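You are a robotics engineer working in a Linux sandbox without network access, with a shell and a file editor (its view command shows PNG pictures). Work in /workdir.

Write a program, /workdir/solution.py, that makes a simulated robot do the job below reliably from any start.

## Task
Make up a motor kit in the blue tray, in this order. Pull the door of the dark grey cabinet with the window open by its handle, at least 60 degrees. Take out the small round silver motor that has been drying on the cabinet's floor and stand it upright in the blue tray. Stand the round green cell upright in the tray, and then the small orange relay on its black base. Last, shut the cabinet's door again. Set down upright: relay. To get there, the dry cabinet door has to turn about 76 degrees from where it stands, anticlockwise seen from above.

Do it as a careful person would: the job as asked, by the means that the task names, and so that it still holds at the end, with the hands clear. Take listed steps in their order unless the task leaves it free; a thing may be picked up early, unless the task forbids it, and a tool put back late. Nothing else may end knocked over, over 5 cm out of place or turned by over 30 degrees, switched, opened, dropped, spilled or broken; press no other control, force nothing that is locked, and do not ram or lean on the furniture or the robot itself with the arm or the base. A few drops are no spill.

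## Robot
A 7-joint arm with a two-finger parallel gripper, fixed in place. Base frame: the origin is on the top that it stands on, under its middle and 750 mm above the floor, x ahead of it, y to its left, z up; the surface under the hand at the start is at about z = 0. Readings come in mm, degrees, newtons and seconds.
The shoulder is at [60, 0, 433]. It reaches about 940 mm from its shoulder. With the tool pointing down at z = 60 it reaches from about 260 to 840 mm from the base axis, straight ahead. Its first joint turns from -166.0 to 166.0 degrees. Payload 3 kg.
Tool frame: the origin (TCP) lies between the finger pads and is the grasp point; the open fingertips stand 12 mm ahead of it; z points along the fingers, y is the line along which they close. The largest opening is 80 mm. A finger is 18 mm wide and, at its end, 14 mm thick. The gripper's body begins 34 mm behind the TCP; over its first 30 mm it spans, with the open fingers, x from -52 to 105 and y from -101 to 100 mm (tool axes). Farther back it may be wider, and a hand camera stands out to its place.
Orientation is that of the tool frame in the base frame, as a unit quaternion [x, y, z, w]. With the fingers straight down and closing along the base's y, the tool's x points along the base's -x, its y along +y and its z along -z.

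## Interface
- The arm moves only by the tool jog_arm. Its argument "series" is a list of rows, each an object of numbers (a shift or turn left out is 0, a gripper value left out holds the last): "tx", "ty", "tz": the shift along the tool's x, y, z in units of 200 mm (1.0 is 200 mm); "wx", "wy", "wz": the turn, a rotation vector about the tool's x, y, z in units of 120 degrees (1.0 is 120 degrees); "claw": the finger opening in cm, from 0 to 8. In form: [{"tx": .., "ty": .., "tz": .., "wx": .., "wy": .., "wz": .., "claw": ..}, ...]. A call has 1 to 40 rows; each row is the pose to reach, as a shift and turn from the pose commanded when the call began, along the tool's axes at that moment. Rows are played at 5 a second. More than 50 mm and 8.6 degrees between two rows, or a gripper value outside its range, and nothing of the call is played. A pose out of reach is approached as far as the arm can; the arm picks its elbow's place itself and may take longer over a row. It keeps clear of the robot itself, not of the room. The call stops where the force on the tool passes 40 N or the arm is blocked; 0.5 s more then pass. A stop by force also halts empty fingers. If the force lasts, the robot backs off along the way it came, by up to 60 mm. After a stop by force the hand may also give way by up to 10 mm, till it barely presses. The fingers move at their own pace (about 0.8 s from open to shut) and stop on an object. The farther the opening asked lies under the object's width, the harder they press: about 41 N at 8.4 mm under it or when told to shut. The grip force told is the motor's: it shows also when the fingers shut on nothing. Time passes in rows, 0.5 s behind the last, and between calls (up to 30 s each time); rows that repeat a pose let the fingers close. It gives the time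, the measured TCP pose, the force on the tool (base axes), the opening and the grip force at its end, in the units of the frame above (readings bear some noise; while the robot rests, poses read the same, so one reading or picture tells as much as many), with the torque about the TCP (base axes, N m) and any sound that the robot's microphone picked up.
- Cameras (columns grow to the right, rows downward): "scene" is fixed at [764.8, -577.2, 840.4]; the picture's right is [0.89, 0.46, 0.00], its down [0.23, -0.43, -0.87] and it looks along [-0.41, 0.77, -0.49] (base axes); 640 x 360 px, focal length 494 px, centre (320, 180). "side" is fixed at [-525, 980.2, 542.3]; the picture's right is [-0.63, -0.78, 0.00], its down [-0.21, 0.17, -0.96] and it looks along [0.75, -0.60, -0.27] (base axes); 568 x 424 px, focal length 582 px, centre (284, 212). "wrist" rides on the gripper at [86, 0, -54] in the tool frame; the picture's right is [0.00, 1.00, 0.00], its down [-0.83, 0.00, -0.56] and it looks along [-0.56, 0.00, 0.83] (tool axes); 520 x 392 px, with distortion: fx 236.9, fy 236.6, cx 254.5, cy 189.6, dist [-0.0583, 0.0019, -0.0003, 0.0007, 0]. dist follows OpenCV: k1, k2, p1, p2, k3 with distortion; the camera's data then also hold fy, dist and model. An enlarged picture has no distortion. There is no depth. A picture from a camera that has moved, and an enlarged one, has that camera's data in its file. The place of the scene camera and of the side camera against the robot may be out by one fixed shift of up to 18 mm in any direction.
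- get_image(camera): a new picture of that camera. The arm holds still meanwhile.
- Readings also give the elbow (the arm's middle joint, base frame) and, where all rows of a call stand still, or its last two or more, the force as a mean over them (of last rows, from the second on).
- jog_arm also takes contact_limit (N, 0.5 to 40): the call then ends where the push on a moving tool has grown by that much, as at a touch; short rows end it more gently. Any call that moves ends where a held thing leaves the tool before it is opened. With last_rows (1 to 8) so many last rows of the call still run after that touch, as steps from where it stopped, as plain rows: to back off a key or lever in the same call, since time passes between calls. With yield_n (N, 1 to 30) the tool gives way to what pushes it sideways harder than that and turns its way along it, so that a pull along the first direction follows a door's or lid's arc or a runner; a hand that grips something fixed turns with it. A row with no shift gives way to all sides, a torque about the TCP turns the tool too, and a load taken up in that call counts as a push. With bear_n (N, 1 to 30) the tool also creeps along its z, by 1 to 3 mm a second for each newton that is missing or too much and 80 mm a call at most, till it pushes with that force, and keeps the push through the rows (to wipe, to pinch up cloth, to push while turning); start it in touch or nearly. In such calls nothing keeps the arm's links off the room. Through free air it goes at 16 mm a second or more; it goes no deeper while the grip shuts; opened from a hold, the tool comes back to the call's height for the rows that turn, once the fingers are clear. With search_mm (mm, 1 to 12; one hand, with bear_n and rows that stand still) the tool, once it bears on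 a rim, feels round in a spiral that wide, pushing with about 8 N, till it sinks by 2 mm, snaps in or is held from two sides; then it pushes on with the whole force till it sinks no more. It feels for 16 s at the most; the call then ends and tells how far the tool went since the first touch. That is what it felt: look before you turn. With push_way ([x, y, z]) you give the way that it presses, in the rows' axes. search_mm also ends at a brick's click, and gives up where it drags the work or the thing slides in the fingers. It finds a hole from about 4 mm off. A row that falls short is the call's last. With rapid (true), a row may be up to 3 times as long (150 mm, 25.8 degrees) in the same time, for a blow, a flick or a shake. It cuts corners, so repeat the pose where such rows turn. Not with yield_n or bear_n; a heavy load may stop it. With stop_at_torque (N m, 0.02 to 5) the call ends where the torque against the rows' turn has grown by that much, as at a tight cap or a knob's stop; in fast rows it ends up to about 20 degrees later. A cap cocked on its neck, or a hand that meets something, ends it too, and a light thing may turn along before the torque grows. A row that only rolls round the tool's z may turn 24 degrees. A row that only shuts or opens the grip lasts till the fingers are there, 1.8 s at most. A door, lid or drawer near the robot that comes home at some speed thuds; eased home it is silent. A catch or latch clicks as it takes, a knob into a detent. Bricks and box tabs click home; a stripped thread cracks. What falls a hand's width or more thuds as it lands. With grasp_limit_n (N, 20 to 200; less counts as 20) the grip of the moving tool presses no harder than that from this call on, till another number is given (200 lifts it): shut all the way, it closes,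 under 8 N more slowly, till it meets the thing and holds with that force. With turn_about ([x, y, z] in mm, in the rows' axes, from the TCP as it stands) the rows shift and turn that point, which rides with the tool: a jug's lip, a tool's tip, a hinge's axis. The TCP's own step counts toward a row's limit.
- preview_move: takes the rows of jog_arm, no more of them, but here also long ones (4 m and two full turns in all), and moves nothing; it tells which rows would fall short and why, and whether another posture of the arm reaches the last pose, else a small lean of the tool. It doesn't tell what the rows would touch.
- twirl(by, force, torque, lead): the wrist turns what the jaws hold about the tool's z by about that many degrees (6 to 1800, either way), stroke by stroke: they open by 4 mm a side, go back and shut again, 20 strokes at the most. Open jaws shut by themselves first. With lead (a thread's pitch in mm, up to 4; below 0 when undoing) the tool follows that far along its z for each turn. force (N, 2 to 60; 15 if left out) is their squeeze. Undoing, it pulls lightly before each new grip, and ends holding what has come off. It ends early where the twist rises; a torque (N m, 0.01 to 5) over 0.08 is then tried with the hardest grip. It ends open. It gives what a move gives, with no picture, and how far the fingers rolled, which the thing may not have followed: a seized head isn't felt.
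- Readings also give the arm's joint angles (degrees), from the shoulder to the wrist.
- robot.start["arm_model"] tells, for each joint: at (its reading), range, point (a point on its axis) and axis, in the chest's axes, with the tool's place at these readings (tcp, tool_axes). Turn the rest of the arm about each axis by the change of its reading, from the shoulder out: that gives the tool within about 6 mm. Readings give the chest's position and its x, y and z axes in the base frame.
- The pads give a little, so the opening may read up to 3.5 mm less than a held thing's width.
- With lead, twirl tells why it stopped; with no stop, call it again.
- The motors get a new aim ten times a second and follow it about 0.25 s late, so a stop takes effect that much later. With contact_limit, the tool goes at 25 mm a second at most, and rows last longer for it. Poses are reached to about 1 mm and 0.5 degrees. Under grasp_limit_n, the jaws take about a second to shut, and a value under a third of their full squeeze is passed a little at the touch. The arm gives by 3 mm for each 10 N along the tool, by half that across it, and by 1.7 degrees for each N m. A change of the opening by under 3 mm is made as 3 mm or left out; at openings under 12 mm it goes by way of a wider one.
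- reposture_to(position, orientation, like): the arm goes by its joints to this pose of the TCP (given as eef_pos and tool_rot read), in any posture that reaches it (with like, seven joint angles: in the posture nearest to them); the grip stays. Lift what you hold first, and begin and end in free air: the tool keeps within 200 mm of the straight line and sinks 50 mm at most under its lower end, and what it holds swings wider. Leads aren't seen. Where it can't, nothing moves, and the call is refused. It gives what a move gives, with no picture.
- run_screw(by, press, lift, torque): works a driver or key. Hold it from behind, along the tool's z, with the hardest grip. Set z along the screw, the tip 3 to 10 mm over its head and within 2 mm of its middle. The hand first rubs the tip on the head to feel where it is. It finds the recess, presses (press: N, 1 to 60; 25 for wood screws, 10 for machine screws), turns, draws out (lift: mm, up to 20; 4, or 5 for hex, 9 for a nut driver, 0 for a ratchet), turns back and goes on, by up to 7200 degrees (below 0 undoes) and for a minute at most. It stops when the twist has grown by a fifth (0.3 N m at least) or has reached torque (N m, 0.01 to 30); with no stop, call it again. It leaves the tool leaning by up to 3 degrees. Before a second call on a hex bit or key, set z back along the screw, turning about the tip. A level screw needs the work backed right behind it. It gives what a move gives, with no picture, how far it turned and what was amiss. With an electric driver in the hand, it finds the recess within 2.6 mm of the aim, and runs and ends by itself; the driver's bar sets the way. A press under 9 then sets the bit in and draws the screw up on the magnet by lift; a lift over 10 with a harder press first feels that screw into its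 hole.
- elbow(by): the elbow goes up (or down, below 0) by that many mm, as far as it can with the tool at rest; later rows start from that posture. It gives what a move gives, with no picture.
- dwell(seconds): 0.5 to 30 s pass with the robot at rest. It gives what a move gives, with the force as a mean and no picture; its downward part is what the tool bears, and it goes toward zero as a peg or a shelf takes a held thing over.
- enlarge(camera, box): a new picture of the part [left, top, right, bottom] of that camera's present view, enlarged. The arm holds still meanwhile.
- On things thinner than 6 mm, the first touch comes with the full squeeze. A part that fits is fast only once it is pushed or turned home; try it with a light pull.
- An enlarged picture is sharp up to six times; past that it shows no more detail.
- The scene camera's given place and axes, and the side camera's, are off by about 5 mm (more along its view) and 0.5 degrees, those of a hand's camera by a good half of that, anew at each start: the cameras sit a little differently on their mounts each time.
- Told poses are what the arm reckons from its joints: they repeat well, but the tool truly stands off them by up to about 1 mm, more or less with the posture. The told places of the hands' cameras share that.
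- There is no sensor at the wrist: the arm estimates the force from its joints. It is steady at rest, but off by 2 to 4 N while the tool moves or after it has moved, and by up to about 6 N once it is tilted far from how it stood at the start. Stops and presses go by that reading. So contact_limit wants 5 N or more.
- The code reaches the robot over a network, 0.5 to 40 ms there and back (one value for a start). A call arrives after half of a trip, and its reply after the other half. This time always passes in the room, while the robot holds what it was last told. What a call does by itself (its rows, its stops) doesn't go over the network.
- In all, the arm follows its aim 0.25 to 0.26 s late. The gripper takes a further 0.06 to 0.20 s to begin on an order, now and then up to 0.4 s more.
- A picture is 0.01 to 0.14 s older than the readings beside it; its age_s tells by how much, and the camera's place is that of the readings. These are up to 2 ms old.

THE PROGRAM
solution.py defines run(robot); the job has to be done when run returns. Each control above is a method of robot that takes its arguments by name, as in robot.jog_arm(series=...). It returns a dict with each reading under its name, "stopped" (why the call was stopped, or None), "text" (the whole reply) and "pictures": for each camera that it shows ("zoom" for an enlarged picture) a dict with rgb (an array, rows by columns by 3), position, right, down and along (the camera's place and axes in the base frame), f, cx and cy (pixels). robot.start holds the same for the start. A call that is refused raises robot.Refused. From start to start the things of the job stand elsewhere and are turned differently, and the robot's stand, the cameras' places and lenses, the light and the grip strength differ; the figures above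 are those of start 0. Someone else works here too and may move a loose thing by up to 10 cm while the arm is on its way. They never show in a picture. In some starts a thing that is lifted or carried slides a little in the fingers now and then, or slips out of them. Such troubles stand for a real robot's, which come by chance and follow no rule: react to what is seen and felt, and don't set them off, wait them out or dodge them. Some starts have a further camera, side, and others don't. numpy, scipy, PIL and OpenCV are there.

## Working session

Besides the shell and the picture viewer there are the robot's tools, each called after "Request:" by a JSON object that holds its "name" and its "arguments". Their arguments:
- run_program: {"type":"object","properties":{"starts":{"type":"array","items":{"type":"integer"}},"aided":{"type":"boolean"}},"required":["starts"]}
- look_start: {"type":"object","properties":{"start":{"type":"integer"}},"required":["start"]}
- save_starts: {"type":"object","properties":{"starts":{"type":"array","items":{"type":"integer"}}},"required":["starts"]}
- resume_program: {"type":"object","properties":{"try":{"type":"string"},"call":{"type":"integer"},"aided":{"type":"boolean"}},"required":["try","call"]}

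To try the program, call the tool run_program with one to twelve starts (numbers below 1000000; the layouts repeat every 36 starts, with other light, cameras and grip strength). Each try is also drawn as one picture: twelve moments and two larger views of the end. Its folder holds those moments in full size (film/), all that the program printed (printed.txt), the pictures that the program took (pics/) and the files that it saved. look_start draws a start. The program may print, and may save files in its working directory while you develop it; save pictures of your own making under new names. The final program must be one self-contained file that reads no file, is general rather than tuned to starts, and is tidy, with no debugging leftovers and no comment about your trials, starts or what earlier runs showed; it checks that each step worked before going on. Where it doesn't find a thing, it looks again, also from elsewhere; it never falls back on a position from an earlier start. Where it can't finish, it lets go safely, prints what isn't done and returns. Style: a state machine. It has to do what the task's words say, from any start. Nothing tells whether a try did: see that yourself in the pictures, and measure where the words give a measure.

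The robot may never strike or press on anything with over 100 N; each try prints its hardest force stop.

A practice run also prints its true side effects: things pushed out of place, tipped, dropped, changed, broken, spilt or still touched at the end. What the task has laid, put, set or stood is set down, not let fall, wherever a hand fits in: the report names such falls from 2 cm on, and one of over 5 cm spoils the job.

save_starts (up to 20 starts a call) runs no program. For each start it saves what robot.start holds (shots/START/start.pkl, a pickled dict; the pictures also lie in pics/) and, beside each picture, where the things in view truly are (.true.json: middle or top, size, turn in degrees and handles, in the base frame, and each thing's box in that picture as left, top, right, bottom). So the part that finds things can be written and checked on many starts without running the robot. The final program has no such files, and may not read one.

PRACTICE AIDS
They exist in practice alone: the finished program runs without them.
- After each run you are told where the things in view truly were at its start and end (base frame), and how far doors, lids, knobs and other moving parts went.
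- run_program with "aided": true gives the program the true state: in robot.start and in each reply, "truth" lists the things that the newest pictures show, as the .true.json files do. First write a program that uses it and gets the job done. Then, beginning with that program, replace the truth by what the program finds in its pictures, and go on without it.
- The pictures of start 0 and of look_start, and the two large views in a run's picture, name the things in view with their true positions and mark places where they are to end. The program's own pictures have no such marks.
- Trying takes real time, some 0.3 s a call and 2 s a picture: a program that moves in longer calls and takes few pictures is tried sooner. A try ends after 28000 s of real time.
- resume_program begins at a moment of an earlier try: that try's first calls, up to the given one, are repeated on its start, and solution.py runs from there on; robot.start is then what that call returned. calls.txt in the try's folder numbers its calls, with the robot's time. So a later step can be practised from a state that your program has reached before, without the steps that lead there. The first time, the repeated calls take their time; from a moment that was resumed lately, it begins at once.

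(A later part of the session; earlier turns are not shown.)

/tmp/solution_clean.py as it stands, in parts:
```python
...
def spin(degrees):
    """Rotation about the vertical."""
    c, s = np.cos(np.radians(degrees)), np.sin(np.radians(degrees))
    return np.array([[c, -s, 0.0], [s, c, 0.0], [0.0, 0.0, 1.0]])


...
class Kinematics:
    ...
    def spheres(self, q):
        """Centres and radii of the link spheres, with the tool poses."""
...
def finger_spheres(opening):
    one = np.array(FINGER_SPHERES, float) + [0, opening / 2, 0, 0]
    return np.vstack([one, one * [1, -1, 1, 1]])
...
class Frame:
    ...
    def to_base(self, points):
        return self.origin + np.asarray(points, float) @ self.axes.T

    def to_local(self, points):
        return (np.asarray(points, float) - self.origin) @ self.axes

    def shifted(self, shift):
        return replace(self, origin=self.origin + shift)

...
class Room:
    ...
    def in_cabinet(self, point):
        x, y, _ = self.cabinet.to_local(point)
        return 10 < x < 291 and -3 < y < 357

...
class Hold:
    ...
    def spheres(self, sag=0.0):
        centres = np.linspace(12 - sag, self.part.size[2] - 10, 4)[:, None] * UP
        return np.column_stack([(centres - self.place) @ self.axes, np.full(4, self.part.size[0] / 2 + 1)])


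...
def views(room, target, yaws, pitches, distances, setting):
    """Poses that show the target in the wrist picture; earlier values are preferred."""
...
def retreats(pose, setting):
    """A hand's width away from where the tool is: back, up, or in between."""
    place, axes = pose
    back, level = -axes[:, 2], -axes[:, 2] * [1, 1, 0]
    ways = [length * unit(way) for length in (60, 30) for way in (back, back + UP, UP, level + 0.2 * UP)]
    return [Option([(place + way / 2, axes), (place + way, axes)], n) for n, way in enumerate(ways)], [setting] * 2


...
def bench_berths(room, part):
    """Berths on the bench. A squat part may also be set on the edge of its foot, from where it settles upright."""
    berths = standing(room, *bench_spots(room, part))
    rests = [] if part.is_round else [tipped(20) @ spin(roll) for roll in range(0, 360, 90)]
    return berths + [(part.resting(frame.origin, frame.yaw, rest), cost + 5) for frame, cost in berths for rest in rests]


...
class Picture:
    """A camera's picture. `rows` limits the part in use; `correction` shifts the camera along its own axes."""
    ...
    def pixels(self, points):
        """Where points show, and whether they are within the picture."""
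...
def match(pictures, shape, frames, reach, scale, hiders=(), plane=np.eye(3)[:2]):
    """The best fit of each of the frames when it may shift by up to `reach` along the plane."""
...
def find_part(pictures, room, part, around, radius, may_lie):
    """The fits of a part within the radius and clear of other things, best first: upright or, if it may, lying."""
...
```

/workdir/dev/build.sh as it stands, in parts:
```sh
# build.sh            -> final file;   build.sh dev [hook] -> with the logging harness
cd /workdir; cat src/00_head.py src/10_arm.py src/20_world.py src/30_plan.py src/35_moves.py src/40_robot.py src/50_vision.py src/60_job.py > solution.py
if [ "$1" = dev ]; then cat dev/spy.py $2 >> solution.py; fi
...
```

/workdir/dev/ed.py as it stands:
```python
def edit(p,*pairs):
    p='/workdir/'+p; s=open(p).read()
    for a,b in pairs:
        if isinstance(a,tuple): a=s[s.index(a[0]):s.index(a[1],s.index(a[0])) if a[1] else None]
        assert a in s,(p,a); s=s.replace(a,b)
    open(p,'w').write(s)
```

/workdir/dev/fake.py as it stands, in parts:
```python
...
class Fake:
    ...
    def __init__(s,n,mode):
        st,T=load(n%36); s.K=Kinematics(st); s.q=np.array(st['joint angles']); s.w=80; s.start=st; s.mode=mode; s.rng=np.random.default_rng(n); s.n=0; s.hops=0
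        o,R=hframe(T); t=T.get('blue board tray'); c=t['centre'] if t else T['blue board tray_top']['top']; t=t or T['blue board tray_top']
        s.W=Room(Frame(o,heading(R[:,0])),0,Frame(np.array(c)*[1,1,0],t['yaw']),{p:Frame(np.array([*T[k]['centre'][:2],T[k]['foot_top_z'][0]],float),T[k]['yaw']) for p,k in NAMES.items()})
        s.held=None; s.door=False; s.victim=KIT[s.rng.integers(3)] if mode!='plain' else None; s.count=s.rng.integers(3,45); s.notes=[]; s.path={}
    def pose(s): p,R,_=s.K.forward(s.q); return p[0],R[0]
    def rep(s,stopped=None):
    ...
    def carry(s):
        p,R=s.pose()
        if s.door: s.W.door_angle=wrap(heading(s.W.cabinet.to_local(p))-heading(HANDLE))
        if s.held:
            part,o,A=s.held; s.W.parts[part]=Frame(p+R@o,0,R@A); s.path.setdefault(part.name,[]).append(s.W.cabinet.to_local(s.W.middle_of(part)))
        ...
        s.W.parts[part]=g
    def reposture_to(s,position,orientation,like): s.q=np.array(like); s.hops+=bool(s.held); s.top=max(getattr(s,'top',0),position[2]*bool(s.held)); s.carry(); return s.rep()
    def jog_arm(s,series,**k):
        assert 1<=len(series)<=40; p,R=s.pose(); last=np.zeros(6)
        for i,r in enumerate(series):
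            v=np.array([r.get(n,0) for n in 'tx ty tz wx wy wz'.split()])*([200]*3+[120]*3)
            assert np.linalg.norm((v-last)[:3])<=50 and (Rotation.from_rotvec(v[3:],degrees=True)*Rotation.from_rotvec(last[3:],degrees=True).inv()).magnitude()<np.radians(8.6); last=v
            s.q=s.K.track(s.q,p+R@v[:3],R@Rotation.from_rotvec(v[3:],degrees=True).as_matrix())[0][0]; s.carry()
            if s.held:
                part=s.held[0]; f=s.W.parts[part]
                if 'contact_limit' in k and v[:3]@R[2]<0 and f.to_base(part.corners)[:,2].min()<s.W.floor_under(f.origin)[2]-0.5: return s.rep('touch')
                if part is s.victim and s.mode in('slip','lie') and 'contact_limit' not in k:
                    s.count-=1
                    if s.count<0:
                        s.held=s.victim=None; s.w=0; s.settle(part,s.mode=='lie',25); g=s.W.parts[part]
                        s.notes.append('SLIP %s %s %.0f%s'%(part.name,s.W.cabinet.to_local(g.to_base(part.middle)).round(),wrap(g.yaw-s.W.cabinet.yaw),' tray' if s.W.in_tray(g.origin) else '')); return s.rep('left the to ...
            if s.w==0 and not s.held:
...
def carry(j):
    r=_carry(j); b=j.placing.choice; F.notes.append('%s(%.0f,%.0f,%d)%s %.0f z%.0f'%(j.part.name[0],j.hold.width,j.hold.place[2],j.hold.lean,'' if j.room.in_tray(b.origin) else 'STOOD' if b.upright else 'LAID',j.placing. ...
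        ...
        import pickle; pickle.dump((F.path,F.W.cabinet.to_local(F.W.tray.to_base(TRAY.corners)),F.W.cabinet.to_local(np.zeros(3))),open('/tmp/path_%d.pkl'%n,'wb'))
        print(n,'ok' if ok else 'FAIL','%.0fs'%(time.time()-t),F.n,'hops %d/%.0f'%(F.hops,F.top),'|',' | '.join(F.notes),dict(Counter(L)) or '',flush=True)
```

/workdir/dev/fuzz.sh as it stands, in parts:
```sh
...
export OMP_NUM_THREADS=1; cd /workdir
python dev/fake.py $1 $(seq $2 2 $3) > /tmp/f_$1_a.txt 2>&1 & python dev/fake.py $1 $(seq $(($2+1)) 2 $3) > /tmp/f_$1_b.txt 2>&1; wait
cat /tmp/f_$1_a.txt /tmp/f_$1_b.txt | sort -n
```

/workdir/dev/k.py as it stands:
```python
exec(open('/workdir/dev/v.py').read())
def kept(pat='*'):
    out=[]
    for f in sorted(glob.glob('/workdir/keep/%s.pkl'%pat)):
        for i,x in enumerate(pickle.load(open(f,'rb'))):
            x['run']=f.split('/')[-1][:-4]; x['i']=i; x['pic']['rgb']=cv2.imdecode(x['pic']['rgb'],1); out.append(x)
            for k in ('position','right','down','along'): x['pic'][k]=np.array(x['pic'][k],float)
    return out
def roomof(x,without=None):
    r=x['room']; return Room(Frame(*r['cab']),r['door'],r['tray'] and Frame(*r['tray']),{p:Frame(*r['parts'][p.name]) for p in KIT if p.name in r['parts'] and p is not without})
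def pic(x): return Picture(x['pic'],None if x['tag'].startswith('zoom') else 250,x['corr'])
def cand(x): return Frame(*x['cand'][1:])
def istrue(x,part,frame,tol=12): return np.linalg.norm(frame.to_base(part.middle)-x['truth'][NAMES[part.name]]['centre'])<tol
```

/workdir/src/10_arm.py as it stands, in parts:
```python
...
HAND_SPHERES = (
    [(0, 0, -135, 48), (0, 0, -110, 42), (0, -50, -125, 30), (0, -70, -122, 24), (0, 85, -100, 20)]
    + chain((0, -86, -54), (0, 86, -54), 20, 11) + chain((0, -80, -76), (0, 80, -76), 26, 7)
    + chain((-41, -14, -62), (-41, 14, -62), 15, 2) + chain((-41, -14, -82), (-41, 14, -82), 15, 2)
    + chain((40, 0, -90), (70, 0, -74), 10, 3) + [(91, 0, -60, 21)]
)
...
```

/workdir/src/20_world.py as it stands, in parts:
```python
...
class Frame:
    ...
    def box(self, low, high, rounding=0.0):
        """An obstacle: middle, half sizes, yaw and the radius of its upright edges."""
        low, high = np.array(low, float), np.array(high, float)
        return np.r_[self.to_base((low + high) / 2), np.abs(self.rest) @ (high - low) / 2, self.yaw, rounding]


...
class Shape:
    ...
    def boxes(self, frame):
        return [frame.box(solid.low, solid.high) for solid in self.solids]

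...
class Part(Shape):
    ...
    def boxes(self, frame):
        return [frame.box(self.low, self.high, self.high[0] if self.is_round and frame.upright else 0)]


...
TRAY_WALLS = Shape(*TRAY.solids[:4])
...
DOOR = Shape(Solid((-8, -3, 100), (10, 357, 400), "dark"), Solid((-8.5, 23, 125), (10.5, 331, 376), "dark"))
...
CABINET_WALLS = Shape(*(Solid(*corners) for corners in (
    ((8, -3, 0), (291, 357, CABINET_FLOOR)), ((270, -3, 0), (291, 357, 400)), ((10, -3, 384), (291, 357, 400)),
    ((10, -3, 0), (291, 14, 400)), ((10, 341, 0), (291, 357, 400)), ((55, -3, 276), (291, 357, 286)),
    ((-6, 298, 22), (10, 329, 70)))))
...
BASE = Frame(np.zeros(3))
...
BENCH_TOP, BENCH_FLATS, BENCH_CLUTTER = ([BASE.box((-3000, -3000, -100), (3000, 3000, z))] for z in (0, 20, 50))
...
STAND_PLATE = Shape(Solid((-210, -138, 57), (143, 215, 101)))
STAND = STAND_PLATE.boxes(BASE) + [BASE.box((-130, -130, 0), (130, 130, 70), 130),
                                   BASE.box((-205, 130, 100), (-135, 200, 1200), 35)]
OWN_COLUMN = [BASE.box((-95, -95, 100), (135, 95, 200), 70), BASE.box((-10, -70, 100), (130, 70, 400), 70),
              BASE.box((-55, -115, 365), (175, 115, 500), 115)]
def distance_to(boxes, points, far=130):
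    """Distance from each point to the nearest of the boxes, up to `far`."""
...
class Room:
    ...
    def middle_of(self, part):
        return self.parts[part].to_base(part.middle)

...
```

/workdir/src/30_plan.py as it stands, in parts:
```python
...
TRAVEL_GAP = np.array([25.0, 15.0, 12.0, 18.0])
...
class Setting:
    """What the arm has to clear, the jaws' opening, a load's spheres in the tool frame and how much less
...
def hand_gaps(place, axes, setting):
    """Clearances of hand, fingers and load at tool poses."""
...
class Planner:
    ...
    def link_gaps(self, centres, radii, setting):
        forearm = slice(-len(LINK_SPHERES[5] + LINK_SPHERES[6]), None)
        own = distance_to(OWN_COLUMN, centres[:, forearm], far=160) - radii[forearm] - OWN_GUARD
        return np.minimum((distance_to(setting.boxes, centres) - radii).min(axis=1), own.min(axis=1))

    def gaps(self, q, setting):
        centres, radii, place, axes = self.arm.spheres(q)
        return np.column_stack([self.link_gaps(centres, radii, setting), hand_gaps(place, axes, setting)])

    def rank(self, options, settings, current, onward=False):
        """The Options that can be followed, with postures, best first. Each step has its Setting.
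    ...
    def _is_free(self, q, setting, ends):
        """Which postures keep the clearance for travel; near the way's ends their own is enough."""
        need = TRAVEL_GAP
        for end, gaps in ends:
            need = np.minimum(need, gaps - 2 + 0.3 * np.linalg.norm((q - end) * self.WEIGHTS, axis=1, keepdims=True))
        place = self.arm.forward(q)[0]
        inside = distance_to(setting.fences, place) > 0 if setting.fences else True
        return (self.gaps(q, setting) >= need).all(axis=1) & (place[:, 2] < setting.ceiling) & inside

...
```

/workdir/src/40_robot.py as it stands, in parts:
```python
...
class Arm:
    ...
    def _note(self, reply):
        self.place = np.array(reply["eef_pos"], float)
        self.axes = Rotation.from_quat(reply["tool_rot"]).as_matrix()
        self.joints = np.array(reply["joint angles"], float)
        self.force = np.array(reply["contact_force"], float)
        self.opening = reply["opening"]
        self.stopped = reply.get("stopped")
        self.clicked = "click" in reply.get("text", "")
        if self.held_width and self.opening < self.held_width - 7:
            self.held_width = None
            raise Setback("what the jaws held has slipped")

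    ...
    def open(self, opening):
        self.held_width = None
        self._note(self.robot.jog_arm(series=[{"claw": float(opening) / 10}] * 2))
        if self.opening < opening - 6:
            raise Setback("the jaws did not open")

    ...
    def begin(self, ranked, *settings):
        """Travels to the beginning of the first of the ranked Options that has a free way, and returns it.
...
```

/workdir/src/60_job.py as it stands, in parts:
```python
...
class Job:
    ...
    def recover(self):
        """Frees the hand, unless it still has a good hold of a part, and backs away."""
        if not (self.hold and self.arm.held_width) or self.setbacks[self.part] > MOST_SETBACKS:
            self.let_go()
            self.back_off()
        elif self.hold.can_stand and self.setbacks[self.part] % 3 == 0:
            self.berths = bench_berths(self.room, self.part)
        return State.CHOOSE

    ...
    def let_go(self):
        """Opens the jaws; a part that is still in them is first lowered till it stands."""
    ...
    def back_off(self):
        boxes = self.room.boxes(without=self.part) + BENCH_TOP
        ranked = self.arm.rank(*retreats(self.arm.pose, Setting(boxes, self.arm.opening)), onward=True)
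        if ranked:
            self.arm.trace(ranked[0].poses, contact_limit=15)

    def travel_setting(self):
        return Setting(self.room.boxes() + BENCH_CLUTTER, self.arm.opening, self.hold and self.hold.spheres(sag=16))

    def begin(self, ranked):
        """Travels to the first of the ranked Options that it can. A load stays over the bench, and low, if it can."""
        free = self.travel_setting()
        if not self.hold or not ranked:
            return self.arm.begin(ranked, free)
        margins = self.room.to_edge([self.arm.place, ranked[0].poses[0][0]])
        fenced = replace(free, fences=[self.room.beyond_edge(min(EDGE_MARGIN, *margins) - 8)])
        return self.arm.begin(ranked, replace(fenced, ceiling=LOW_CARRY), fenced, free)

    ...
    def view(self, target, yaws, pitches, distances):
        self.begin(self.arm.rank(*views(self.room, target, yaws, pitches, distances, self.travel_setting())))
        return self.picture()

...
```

```bash
cd /workdir; python - <<'E'
exec(open('dev/ed.py').read())
edit('src/20_world.py',
("""STAND = STAND_PLATE.boxes(BASE) + [BASE.box((-130, -130, 0), (130, 130, 70), 130),
                                   BASE.box((-205, 130, 100), (-135, 200, 1200), 35)]
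""","""STAND = [BASE.box(STAND_PLATE.low - 6, STAND_PLATE.high + 6), BASE.box((-130, -130, 0), (130, 130, 70), 130),
         BASE.box((-205, 130, 100), (-135, 200, 1200), 35)]
"""))
edit('src/30_plan.py',
("""        centres, radii, place, axes = self.arm.spheres(q)
        return np.column_stack([self.link_gaps(centres, radii, setting), hand_gaps(place, axes, setting)])
""","""        \"\"\"Clearances of links, hand, fingers and load: from the Setting's boxes, then from the bench's clutter.\"\"\"
        centres, radii, place, axes = self.arm.spheres(q)
        return np.column_stack([gaps for each in (setting, replace(setting, boxes=BENCH_CLUTTER))
                                for gaps in (self.link_gaps(centres, radii, each), hand_gaps(place, axes, each))])
"""),
("        need = TRAVEL_GAP\n","        need = np.tile(TRAVEL_GAP, 2)\n"))
edit('src/40_robot.py',
("""        self.stopped = reply.get("stopped")
        self.clicked = "click" in reply.get("text", "")
""","""        text = reply.get("text", "")
        self.stopped = reply.get("stopped") or ("its way is out of reach" if "out of reach" in text else None)
        self.clicked = "click" in text
"""))
edit('src/60_job.py',
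("""    def travel_setting(self):
        return Setting(self.room.boxes() + BENCH_CLUTTER, self.arm.opening, self.hold and self.hold.spheres(sag=16))

""",""),
("        free = self.travel_setting()\n","        free = Setting(self.room.boxes(), self.arm.opening, self.hold and self.hold.spheres(sag=16))\n"),
("        self.begin(self.arm.rank(*views(self.room, target, yaws, pitches, distances, self.travel_setting())))\n",
 "        setting = Setting(self.room.boxes() + BENCH_CLUTTER, self.arm.opening, self.hold and self.hold.spheres(sag=16))\n        self.begin(self.arm.rank(*views(self.room, target, yaws, pitches, distances, setting)))\n"),
("""        boxes = self.room.boxes(without=self.part) + BENCH_TOP
        ranked = self.arm.rank(*retreats(self.arm.pose, Setting(boxes, self.arm.opening)), onward=True)
""","""        setting = Setting(self.room.boxes(without=self.part) + BENCH_TOP, self.arm.opening, self.hold and self.hold.spheres())
        ranked = self.arm.rank(*retreats(self.arm.pose, setting), onward=True)
"""),
("""            self.let_go()
            self.back_off()
        elif self.hold.can_stand and self.setbacks[self.part] % 3 == 0:
            self.berths = bench_berths(self.room, self.part)
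""","""            self.let_go()
        elif self.hold.can_stand and self.setbacks[self.part] % 3 == 0:
            self.berths = bench_berths(self.room, self.part)
        self.back_off()
"""))
edit('dev/fake.py',
("    def reposture_to(s,position,orientation,like): s.q=np.array(like);",
"""    def watch(s,q):
        c,rad,p,A=s.K.spheres(q); W=s.W; held=s.held and s.held[0]
        near=[k for k in W.parts if k is not held and np.linalg.norm(W.middle_of(k)-p[-1])>45]
        things=[(CABINET_WALLS,W.cabinet,'cab'),(TRAY_WALLS,W.tray,'tray'),(STAND_PLATE,BASE,'plate')]+[(k,W.parts[k],k.name) for k in near]+[(DOOR,W.door,'door')]
        balls={'links':(c[:,4:],rad[4:])}
        for n,S in (('hand',np.array(HAND_SPHERES,float)),('fingers',finger_spheres(s.w))): balls[n]=(p[:,None]+S[:,:3]@A.swapaxes(1,2),S[:,3])
        if held:
            part,o,B=s.held; L=o+np.linspace(13,part.size[2]-12,4)[:,None]*B[:,2]; balls['load']=(p[:,None]+L@A.swapaxes(1,2),12)
        for shape,f,name in things:
            for n,(cc,r) in balls.items():
                g=(distance_to(shape.boxes(f),cc)-r).min()
                if g<s.hits.get(n+'-'+name,-1.5): s.hits[n+'-'+name]=round(float(g))
    def reposture_to(s,position,orientation,like): s.watch(np.linspace(s.q,like,8)); s.q=np.array(like);"""),
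("as_matrix())[0][0]; s.carry()\n","as_matrix())[0][0]; s.carry(); s.watch(s.q)\n"),
("s.path={}\n","s.path={}; s.hits={}\n"),
("dict(Counter(L)) or '',flush=True)","dict(Counter(L)) or '','HIT %s'%F.hits if F.hits else '',flush=True)"))
E
sh dev/build.sh; (nohup sh -c 'sh dev/fuzz.sh move 0 35 > /tmp/fz_move.txt 2>&1; sh dev/fuzz.sh lie 0 35 > /tmp/fz_lie.txt 2>&1' >/dev/null 2>&1 &); for r in 19 22; do sh dev/lg2.sh 018_start$r "STATE pick motor" 44; echo; done
```

```text
1838 solution.py
STATE pick motor 
 motor [649, -580, 125] yaw 137.0 tilt 0 [100, 149]
PIC 5 fit_part motor 0.09 [ 561.9 -562.7 100. ] 0.0
SETBACK the motor is no longer where it was
STATE recover motor 
STATE locate motor 
PIC 6 fp motor 0.42 [ 651.1 -579.6 100. ] 0.0; 0.14 [ 699.4 -612.5 100. ] 0.0
PIC 7PICZ 8 fp motor 0.40 [ 651.4 -580.8 100. ] 0.0
PIC 9 fp motor 0.38 [ 646.5 -577.2 100. ] 0.0; 0.26 [ -31.8 -186.2 0. ] 0.0
PIC 10PICZ 11 fp motor 0.29 [ -19.3 -175. 0. ] 0.0
PIC 12 fp motor 0.16 [ 456.6 -434.6 3. ] 0.0; 0.13 [ 308.6 -121.8 0. ] 0.0
PIC 13 fp motor 0.21 [ 334. -495.6 0. ] 0.0; 0.20 [ 286.3 -277.5 0. ] 0.0
PIC 14 fp motor 0.28 [ -21.1 -176. 0. ] 0.0; 0.25 [-133.5 -235.9 0. ] 0.0
PIC 15PICZ 16 fp motor 0.21 [-155.6 -226. 0. ] 0.0
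PIC 17 fp motor 0.22 [ 357.7 -570.9 0. ] 0.0; 0.19 [ 386.9 -561.9 0. ] 0.0
PIC 18 fp motor 0.27 [ 143.1 -227.4 0. ] 0.0; 0.26 [-127.3 -235. 0. ] 0.0
PIC 19PICZ 20 fp motor 0.05 [ 142.3 -202.5 0. ] 0.0
PIC 21 fp motor 0.46 [ 650.6 -579.1 100. ] 0.0; 0.17 [ 370.1 -754.1 0. ] 0.0
STATE pick motor 
PIC 22 fit_part motor 0.59 [ 649.3 -579.3 100. ] 0.0
 motor [649, -579, 125] yaw 136.0 tilt 0 [100, 149]
 motor [560, -493, 132] yaw 137.0 tilt 0 [108, 157]
STATE carry motor w27 [ 0. 0. 24.] lean 50
 motor [570, -437, 74] yaw 112.0 tilt 0 [49, 98]
PIC 23 motor [574, -437, 78] yaw 124.0 tilt 9 [52, 104]
 motor [576, -437, 86] yaw 138.0 tilt 18 [58, 114]
 motor [567, -420, 86] yaw 164.0 tilt 31 [57, 115]
 motor [557, -406, 94] yaw -168.0 tilt 40 [64, 123]
 motor [546, -398, 110] yaw -139.0 tilt 45 [80, 140]
 motor [535, -397, 130] yaw -108.0 tilt 48 [100, 160]
 motor [538, -400, 143] yaw -71.0 tilt 48 [113, 174]
 motor [547, -409, 163] yaw -31.0 tilt 43 [132, 194]
PIC 24 find_tray 0.77 [ 528.9 -417.9 0. ] 155.0
STATE carry motor w27 [ 0. 0. 24.] lean 50
 motor [521, -382, 74] yaw 22.0 tilt 1 [49, 99]
STATE set_down motor w27 [ 0. 0. 24.] lean 50
116 237.2 [ 520.1 -381.1 27.2] F [-3, -1.7, 1.5] w 26.9 42.3 stopped in row 34: FORCE
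 motor [520, -382, 28] yaw 22.0 tilt 1 [3, 52]
 motor [519, -382, 31] yaw 22.0 tilt 1 [6, 56]
118 239.8 [ 520.2 -381.2 27.1] F [-2, -1.9, 0.9] w 26.9 42.1 stopped in row 5: FORCE
 motor [520, -382, 28] yaw 22.0 tilt 1 [3, 52]
 motor [520, -382, 28] yaw 22.0 tilt 0 [3, 52]
STATE check_kit motor 
PIC 25 find_tray 0.72 [ 528.4 -417.9 0. ] 155.0

STATE pick motor 
 motor [858, 56, 125] yaw 180.0 tilt 0 [100, 149]
PIC 5 fit_part motor 0.06 [805.6 -4.1 100. ] 0.0
SETBACK the motor is no longer where it was
STATE recover motor 
STATE locate motor 
PIC 6 fp motor 0.32 [854.5 53.6 100. ] 0.0; 0.10 [937.8 65.2 100. ] 0.0
PIC 7PICZ 8 fp motor 0.42 [861.2 54.6 100. ] 0.0
PIC 9 fp motor 0.43 [857.2 51.2 100. ] 0.0; 0.28 [ 112.3 -159.8 0. ] 0.0
PIC 10PICZ 11 fp motor 0.31 [ 110.5 -163.7 0. ] 0.0; 0.12 [ 117.8 -234.9 0. ] 0.0
PIC 12 fp motor 0.28 [409.5 -60.6 0. ] 0.0; 0.24 [ 617.8 -111.3 0. ] 0.0
PIC 13PICZ 14 fp motor 0.14 [ 462.1 -128.6 0. ] 0.0; 0.07 [398.3 -71.1 0. ] 0.0
PIC 15PICZ 16 fp motor 0.22 [ 640.7 -129.3 0. ] 0.0; 0.19 [ 584.6 -119.9 0. ] 0.0
PIC 17 fp motor 0.24 [ 623.2 -145.2 0. ] 0.0; 0.20 [ 582.7 -119.1 0. ] 0.0
PIC 18PICZ 19 fp motor 0.28 [ 641. -145.3 0. ] 0.0; 0.18 [ 555.2 -144.5 0. ] 0.0
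PIC 20 fp motor 0.21 [ 79. -258. 0.] 0.0; 0.20 [ 109.2 -156.2 0. ] 0.0
PIC 21 fp motor 0.25 [ 653.7 -153.8 0. ] 0.0; 0.22 [ 611. -129.4 0. ] 0.0
PIC 22 fp motor 0.28 [-113. -274.5 0. ] 0.0; 0.25 [352.9 -99. 0. ] 0.0
PIC 23PICZ 24 fp motor 0.26 [-175. -264. 0.] 0.0; 0.11 [ -99.5 -267. 0. ] 0.0
PIC 25PICZ 26 fp motor 0.31 [346.7 -81.8 0. ] 0.0; 0.14 [ 380.3 -136.7 0. ] 0.0
PIC 27PICZ 28 fp motor 0.18 [ 126.3 -239.5 0. ] 0.0
PIC 29 fp motor 0.46 [855.7 53.9 100. ] 0.0; 0.09 [802.4 165. 0. ] 0.0
STATE pick motor 
PIC 30 fit_part motor 0.54 [858.5 55.1 100. ] 0.0
 motor [858, 57, 125] yaw 180.0 tilt 0 [100, 149]
 motor [742, 56, 132] yaw -178.0 tilt 1 [107, 157]
STATE carry motor w27 [ 0. 0. 29.] lean 60
 motor [631, 72, 74] yaw 176.0 tilt 1 [49, 99]
PIC 31STATE set_down motor w27 [ 0. 0. 29.] lean 60
124 233.4 [630.4 71.9 32. ] F [1.6, -3.6, 2.1] w 26.4 46.7 stopped in row 35: FORCE
 motor [631, 73, 28] yaw 176.0 tilt 1 [3, 52]
 motor [631, 73, 31] yaw 176.0 tilt 1 [6, 55]
126 235.9 [630.8 71.1 31.9] F [0.8, -3.1, 1.3] w 26.4 46.5 stopped in row 4: FORCE
 motor [631, 72, 28] yaw 176.0 tilt 1 [3, 52]
 motor [631, 72, 28] yaw 176.0 tilt 0 [3, 52]
STATE check_kit motor 
PIC 32 find_tray 0.71 [666.3 70.2 0. ] 122.7
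 fp motor 0.46 [632.2 70.6 3. ] 0.0; 0.16 [572. 126.1 13.4] 256.0L90
STATE locate cell 
PIC 33 fp cell 0.62 [307.7 76.4 0. ] 0.0; 0.08 [141.8 161.6 0. ] 0.0
STATE pick cell 
PIC 34 fit_part cell 0.62 [307.3 76.9 0. ] 0.0
 cell [314, 82, 69] yaw -94.0 tilt 0 [44, 95]
STATE carry cell w26 [ 0. 0. 31.] lean 20
```

```bash
cd /workdir; cat > dev/t_incab.py <<'E'
exec(open('/workdir/dev/k.py').read())
D=kept('01[678]*'); tr=[];fa=[]
for x in D:
    if not x['room']['cab'] or x['room']['door']<30 or 'locate motor' not in x['tag']: continue
    room=roomof(x,MOTOR); p=pic(x); shelf=room.cabinet.to_base((100,190,100))
    if not p.pixels(shelf)[1] or np.linalg.norm(shelf-p.eye)>480 or room.cabinet.to_local(p.eye)[2]>420: continue
    S=[s for s in find_part([p],room,MOTOR,shelf,170,True) if room.in_cabinet(s.frame.to_base(MOTOR.middle))]
    t=[s.score for s in S if istrue(x,MOTOR,s.frame,15) and s.frame.upright]; f=[s.score for s in S if not istrue(x,MOTOR,s.frame,30)]; tl=[s.score for s in S if istrue(x,MOTOR,s.frame,30) and not s.frame.upright]
    m=room.cabinet.to_local(x['truth']['damp motor']['centre']).round()
    if m[0]>45 or m[0]<35 or max(f,default=0)>.2 or max(t,default=0)<.45: print(x['run'],x['i'],x['tag'][:4],m,'true %.2f lying %.2f false %.2f'%(max(t,default=0),max(tl,default=0),max(f,default=0)),flush=True)
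    tr+=t[:1]; fa+=f[:1]
print(np.sort(tr).round(2)); print(np.sort(fa).round(2))
E
timeout 560 python dev/t_incab.py
```

```text
016_start21 4 loca [ 40. 222. 125.] true 0.49 lying 0.26 false 0.23
016_start36 4 loca [ 38. 224. 125.] true 0.48 lying 0.35 false 0.27
016_start36 6 loca [ 57. 150. 125.] true 0.47 lying 0.23 false 0.30
016_start38 4 loca [ 42. 223. 125.] true 0.51 lying 0.41 false 0.36
016_start38 11 loca [-104.  309.   17.] true 0.00 lying 0.00 false 0.14
016_start38 29 loca [-104.  309.   17.] true 0.00 lying 0.00 false 0.13
016_start38 41 loca [-104.  309.   17.] true 0.00 lying 0.00 false 0.18
016_start38 52 loca [-104.  309.   17.] true 0.00 lying 0.00 false 0.15
016_start38 69 loca [-104.  309.   17.] true 0.00 lying 0.00 false 0.16
016_start38 94 loca [-104.  309.   17.] true 0.00 lying 0.00 false 0.13
016_start38 103 loca [-104.  309.   17.] true 0.00 lying 0.00 false 0.19
016_start38 133 loca [-104.  309.   17.] true 0.00 lying 0.00 false 0.15
016_start38 159 loca [-104.  309.   17.] true 0.00 lying 0.00 false 0.18
016_start38 163 loca [-104.  309.   17.] true 0.00 lying 0.00 false 0.14
016_start38 180 loca [-104.  309.   17.] true 0.00 lying 0.00 false 0.18
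016_start38 202 loca [-104.  309.   17.] true 0.00 lying 0.00 false 0.16
016_start40 5 loca [ 40. 223. 125.] true 0.60 lying 0.22 false 0.32
016_start40 7 loca [115. 206. 125.] true 0.48 lying 0.00 false 0.36
016_start40 10 loca [-16. 221.  14.] true 0.00 lying 0.00 false 0.16
016_start45 4 loca [ 42. 222. 125.] true 0.50 lying 0.34 false 0.28
016_start45 6 loca [ 80. 148. 125.] true 0.49 lying 0.19 false 0.20
016_start45 13 loca [-119.  292.   17.] true 0.00 lying 0.00 false 0.13
016_start45 20 loca [-119.  292.   17.] true 0.00 lying 0.00 false 0.12
016_start45 37 loca [-119.  292.   17.] true 0.00 lying 0.00 false 0.19
016_start45 55 loca [-119.  292.   17.] true 0.00 lying 0.00 false 0.16
016_start45 64 loca [-119.  292.   17.] true 0.00 lying 0.00 false 0.12
016_start45 68 loca [-119.  292.   17.] true 0.00 lying 0.00 false 0.12
016_start45 72 loca [-119.  292.   17.] true 0.00 lying 0.00 false 0.16
016_start51 4 loca [ 40. 222. 125.] true 0.55 lying 0.35 false 0.28
016_start52 4 loca [ 41. 221. 125.] true 0.45 lying 0.30 false 0.29
016_start52 13 loca [-100.  277.   17.] true 0.00 lying 0.00 false 0.15
016_start52 33 loca [-100.  277.   17.] true 0.00 lying 0.00 false 0.15
016_start52 49 loca [-100.  277.   17.] true 0.00 lying 0.00 false 0.07
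016_start52 58 loca [-100.  277.   17.] true 0.00 lying 0.00 false 0.14
016_start52 62 loca [-100.  277.   17.] true 0.00 lying 0.00 false 0.00
016_start52 66 loca [-100.  277.   17.] true 0.00 lying 0.00 false 0.14
016_start54 4 loca [ 38. 222. 125.] true 0.55 lying 0.30 false 0.31
016_start54 6 loca [ 85. 139. 125.] true 0.46 lying 0.00 false 0.31
016_start59 4 loca [ 39. 225. 125.] true 0.51 lying 0.35 false 0.25
016_start59 19 loca [-77. 328.  14.] true 0.00 lying 0.00 false 0.11
016_start60 4 loca [ 35. 223. 125.] true 0.58 lying 0.00 false 0.33
016_start60 9 loca [-32. 227.  25.] true 0.00 lying 0.00 false 0.10
016_start63 4 loca [ 41. 223. 125.] true 0.47 lying 0.30 false 0.25
016_start64 4 loca [ 38. 224. 125.] true 0.47 lying 0.21 false 0.27
017_start10 4 loca [ 41. 224. 125.] true 0.47 lying 0.32 false 0.28
017_start11 5 loca [ 42. 223. 125.] true 0.47 lying 0.29 false 0.34
017_start12 6 loca [ 37. 223. 125.] true 0.40 lying 0.32 false 0.16
017_start12 7 loca [ 37. 223. 125.] true 0.42 lying 0.00 false 0.22
017_start12 8 zoom [ 37. 223. 125.] true 0.52 lying 0.00 false 0.25
017_start13 5 loca [ 38. 223. 125.] true 0.52 lying 0.25 false 0.31
017_start14 4 loca [ 44. 223. 125.] true 0.46 lying 0.30 false 0.28
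017_start3 5 loca [ 39. 223. 125.] true 0.56 lying 0.00 false 0.33
017_start3 7 loca [ 53. 127. 125.] true 0.53 lying 0.00 false 0.39
017_start38 5 loca [ 42. 223. 125.] true 0.50 lying 0.41 false 0.34
017_start5 5 loca [ 42. 224. 125.] true 0.53 lying 0.27 false 0.37
017_start6 4 loca [ 37. 221. 125.] true 0.55 lying 0.40 false 0.35
017_start64 4 loca [ 36. 224. 125.] true 0.52 lying 0.24 false 0.26
017_start7 4 loca [ 39. 224. 125.] true 0.51 lying 0.30 false 0.30
017_start8 9 loca [ 32. 222. 125.] true 0.58 lying 0.29 false 0.34
018_start17 4 loca [ 39. 225. 125.] true 0.59 lying 0.30 false 0.34
018_start19 4 loca [ 36. 220. 125.] true 0.58 lying 0.28 false 0.26
018_start19 6 loca [ 95. 269. 125.] true 0.42 lying 0.00 false 0.28
018_start19 7 loca [ 95. 269. 125.] true 0.52 lying 0.00 false 0.31
018_start19 8 zoom [ 95. 269. 125.] true 0.40 lying 0.00 false 0.41
018_start19 21 loca [ 95. 269. 125.] true 0.46 lying 0.00 false 0.30
018_start20 4 loca [ 40. 223. 125.] true 0.48 lying 0.35 false 0.34
018_start22 4 loca [ 41. 227. 125.] true 0.49 lying 0.29 false 0.27
018_start22 6 loca [ 89. 283. 125.] true 0.33 lying 0.26 false 0.09
018_start22 7 loca [ 89. 283. 125.] true 0.41 lying 0.16 false 0.28
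018_start22 12 loca [ 89. 283. 125.] true 0.00 lying 0.00 false 0.10
018_start22 15 loca [ 89. 283. 125.] true 0.00 lying 0.00 false 0.00
018_start22 29 loca [ 89. 283. 125.] true 0.45 lying 0.17 false 0.14
018_start26 4 loca [ 41. 222. 125.] true 0.41 lying 0.30 false 0.24
018_start26 5 loca [ 41. 222. 125.] true 0.47 lying 0.26 false 0.32
018_start26 6 zoom [ 41. 222. 125.] true 0.60 lying 0.34 false 0.35
018_start29 4 loca [ 37. 221. 125.] true 0.54 lying 0.30 false 0.29
018_start30 4 loca [ 42. 222. 125.] true 0.59 lying 0.31 false 0.32
018_start32 5 loca [ 39. 221. 125.] true 0.58 lying 0.40 false 0.37
018_start32 7 loca [134. 240. 125.] true 0.47 lying 0.00 false 0.29
018_start33 5 loca [ 41. 221. 125.] true 0.58 lying 0.33 false 0.31
018_start35 4 loca [ 38. 222. 125.] true 0.56 lying 0.30 false 0.33
[0.3 0.4 0.4 0.4 0.4 0.4 0.4 0.5 0.5 0.5 0.5 0.5 0.5 0.5 0.5 0.5 0.5 0.5 0.5 0.5 0.5 0.5 0.5 0.5 0.5 0.5 0.5 0.5 0.5 0.5 0.5 0.5 0.5 0.5 0.5 0.5 0.5 0.5 0.5 0.6 0.6 0.6 0.6 0.6 0.6 0.6 0.6 0.6 0.6
 0.6 0.6 0.6 0.6]
[0.1 0.1 0.1 0.1 0.1 0.1 0.1 0.1 0.1 0.1 0.1 0.1 0.1 0.1 0.1 0.1 0.1 0.1 0.1 0.1 0.1 0.2 0.2 0.2 0.2 0.2 0.2 0.2 0.2 0.2 0.2 0.2 0.2 0.2 0.2 0.2 0.2 0.2 0.2 0.2 0.3 0.3 0.3 0.3 0.3 0.3 0.3 0.3 0.3
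 0.3 0.3 0.3 0.3 0.3 0.3 0.3 0.3 0.3 0.3 0.3 0.3 0.3 0.3 0.3 0.3 0.3 0.3 0.3 0.3 0.3 0.3 0.3 0.3 0.3 0.3 0.4 0.4 0.4 0.4 0.4 0.4]
```

```bash
cd /workdir; cat > dev/t_hover.py <<'E'
exec(open('/workdir/dev/k.py').read())
D=kept('01[678]*'); R=[]
for k,x in enumerate(D):
    if not x['tag'].startswith('carry') or D[k-1]['tag'].startswith('carry'): continue
    room=roomof(x); out=[]
    for rows in (250,None):
        p=Picture(x['pic'],rows,x['corr'])
        rim=room.tray.to_base(np.vstack([np.linspace(a,b,12) for a,b in (((-73,-58,30),(73,-58,30)),((73,-58,30),(73,58,30)),((73,58,30),(-73,58,30)),((-73,58,30),(-73,-58,30)))]))
        s=match([p],TRAY,[room.tray],4,1.5)[0].score
        f=max(match([p],TRAY,[room.tray.shifted(spin(a)[:,0]*d)],4,1.5)[0].score for a in range(0,360,60) for d in (50,80))
        out+=[p.pixels(rim)[1].mean(),s,f]
    R.append(out)
    if out[1]<.36: print(x['run'],x['i'],x['tag'],np.round(out,2),flush=True)
R=np.array(R); print(len(R),(R[:,1]<.3).sum(),np.percentile(R,[0,10,50,90,100],axis=0).round(2))
E
timeout 570 python dev/t_hover.py
```

```text
016_start36 8 carry motor [0.2 0.2 0.1 0.5 0.3 0.1]
016_start36 17 carry cell [0.5 0.3 0.2 1.  0.5 0.2]
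016_start40 21 carry cell [0.4 0.3 0.  1.  0.4 0.1]
016_start45 80 carry motor [0.5 0.3 0.1 0.8 0.4 0.1]
016_start52 74 carry cell [0.4 0.3 0.2 1.  0.5 0.3]
016_start54 12 carry motor [0.5 0.3 0.2 0.7 0.5 0.3]
016_start59 23 carry motor [0.5 0.1 0.2 1.  0.2 0.2]
016_start60 14 carry motor [0.3 0.2 0.1 0.5 0.3 0.1]
017_start3 9 carry motor [0.3 0.2 0.1 0.5 0.3 0.1]
017_start64 11 carry cell [0.4 0.3 0.1 1.  0.5 0.3]
017_start8 11 carry motor [0.7 0.3 0.2 0.7 0.3 0.2]
018_start19 23 carry motor [0.3 0.2 0.1 0.5 0.2 0.1]
018_start32 9 carry motor [0.5 0.3 0.1 1.  0.5 0.2]
018_start32 15 carry cell [0.6 0.3 0.2 0.6 0.3 0.2]
018_start33 19 carry relay [1.  0.1 0.3 1.  0.1 0.3]
108 8 [[0.2 0.1 0.  0.5 0.1 0.1]
 [0.4 0.3 0.1 0.8 0.4 0.1]
 [0.6 0.5 0.2 1.  0.6 0.2]
 [0.9 0.6 0.3 1.  0.7 0.3]
 [1.  0.7 0.4 1.  0.7 0.4]]
```

```bash
cd /workdir && ls src dev | head -80 && wc -l src/*.py && echo ---- && grep -c . /tmp/fz_move.txt /tmp/fz_lie.txt; grep -E "FAIL|HIT" /tmp/fz_move.txt /tmp/fz_lie.txt | head -30; tail -5 /tmp/fz_move.txt; tail -5 /tmp/fz_lie.txt; ps aux | grep -c fake
```

```text
dev:
a.png
aided1.py
b.png
build.sh
build_truth.sh
comp.py
cover.py
crops.py
data.py
dbg.py
dbg2.py
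doorstudy.py
ed.py
exp.py
fake.py
fing.py
fuzz.sh
inject.py
jig.py
k.py
kin.py
lg.sh
lg2.sh
lib0.py
lie.py
lie.sh
mk1.py
mont.py
ov.py
pack.py
paths.py
prof.py
reach.py
shape.py
sheet.py
spy.py
t_cab.py
t_cell.py
t_edge.py
t_false.py
t_fing.py
t_first.py
t_fit.py
t_g.py
t_hover.py
t_incab.py
t_search.py
t_self.py
t_zoom.py
truth_eyes.py
util.py
v.py
why.py
why2.py
why3.py

src:
00_head.py
10_arm.py
20_world.py
30_plan.py
35_moves.py
40_robot.py
50_vision.py
60_job.py
   17 src/00_head.py
  145 src/10_arm.py
  221 src/20_world.py
  265 src/30_plan.py
  253 src/35_moves.py
  116 src/40_robot.py
  301 src/50_vision.py
  520 src/60_job.py
 1838 total
----
/tmp/fz_move.txt:0
/tmp/fz_lie.txt:36
31 ok 64s 120 hops 0/0 | door76 | m(27,24,29) 21 z50 | SLIP cell [-274.  220.   13.] 109 | c(26,42,70) 31 z49 | r(16,20,0) 15 z53 | door0 
32 ok 37s 129 hops 0/0 | door76 | m(27,24,29) 17 z51 | c(26,31,19) 16 z48 | SLIP relay [-447.  243.    9.] 69 | r(26,18,47)STOOD 17 z46 | r(16,20,0) 13 z49 | door0 
33 ok 54s 132 hops 0/0 | door76 | m(27,24,29) 22 z49 | c(26,31,40) 16 z49 | SLIP relay [-399.  290.   14.] 87 | r(16,19,70)STOOD 15 z46 | r(16,20,0) 17 z49 | door0 
34 ok 67s 158 hops 18/228 | door76 | SLIP motor [ 56. 290. 113.] 129 | m(49,25,89)LAID 20 z-1 | m(27,35,64) 26 z47 | c(26,31,50) 21 z48 | r(16,20,10) 16 z49 | door0 
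35 ok 39s 140 hops 10/127 | door76 | SLIP motor [-30. 187.  13.] -34 tray | m(27,9,109)LAID 32 z46 | m(27,35,64) 12 z-1 | c(26,31,19) 21 z49 | r(16,20,0) 23 z58 | door0 
3
```

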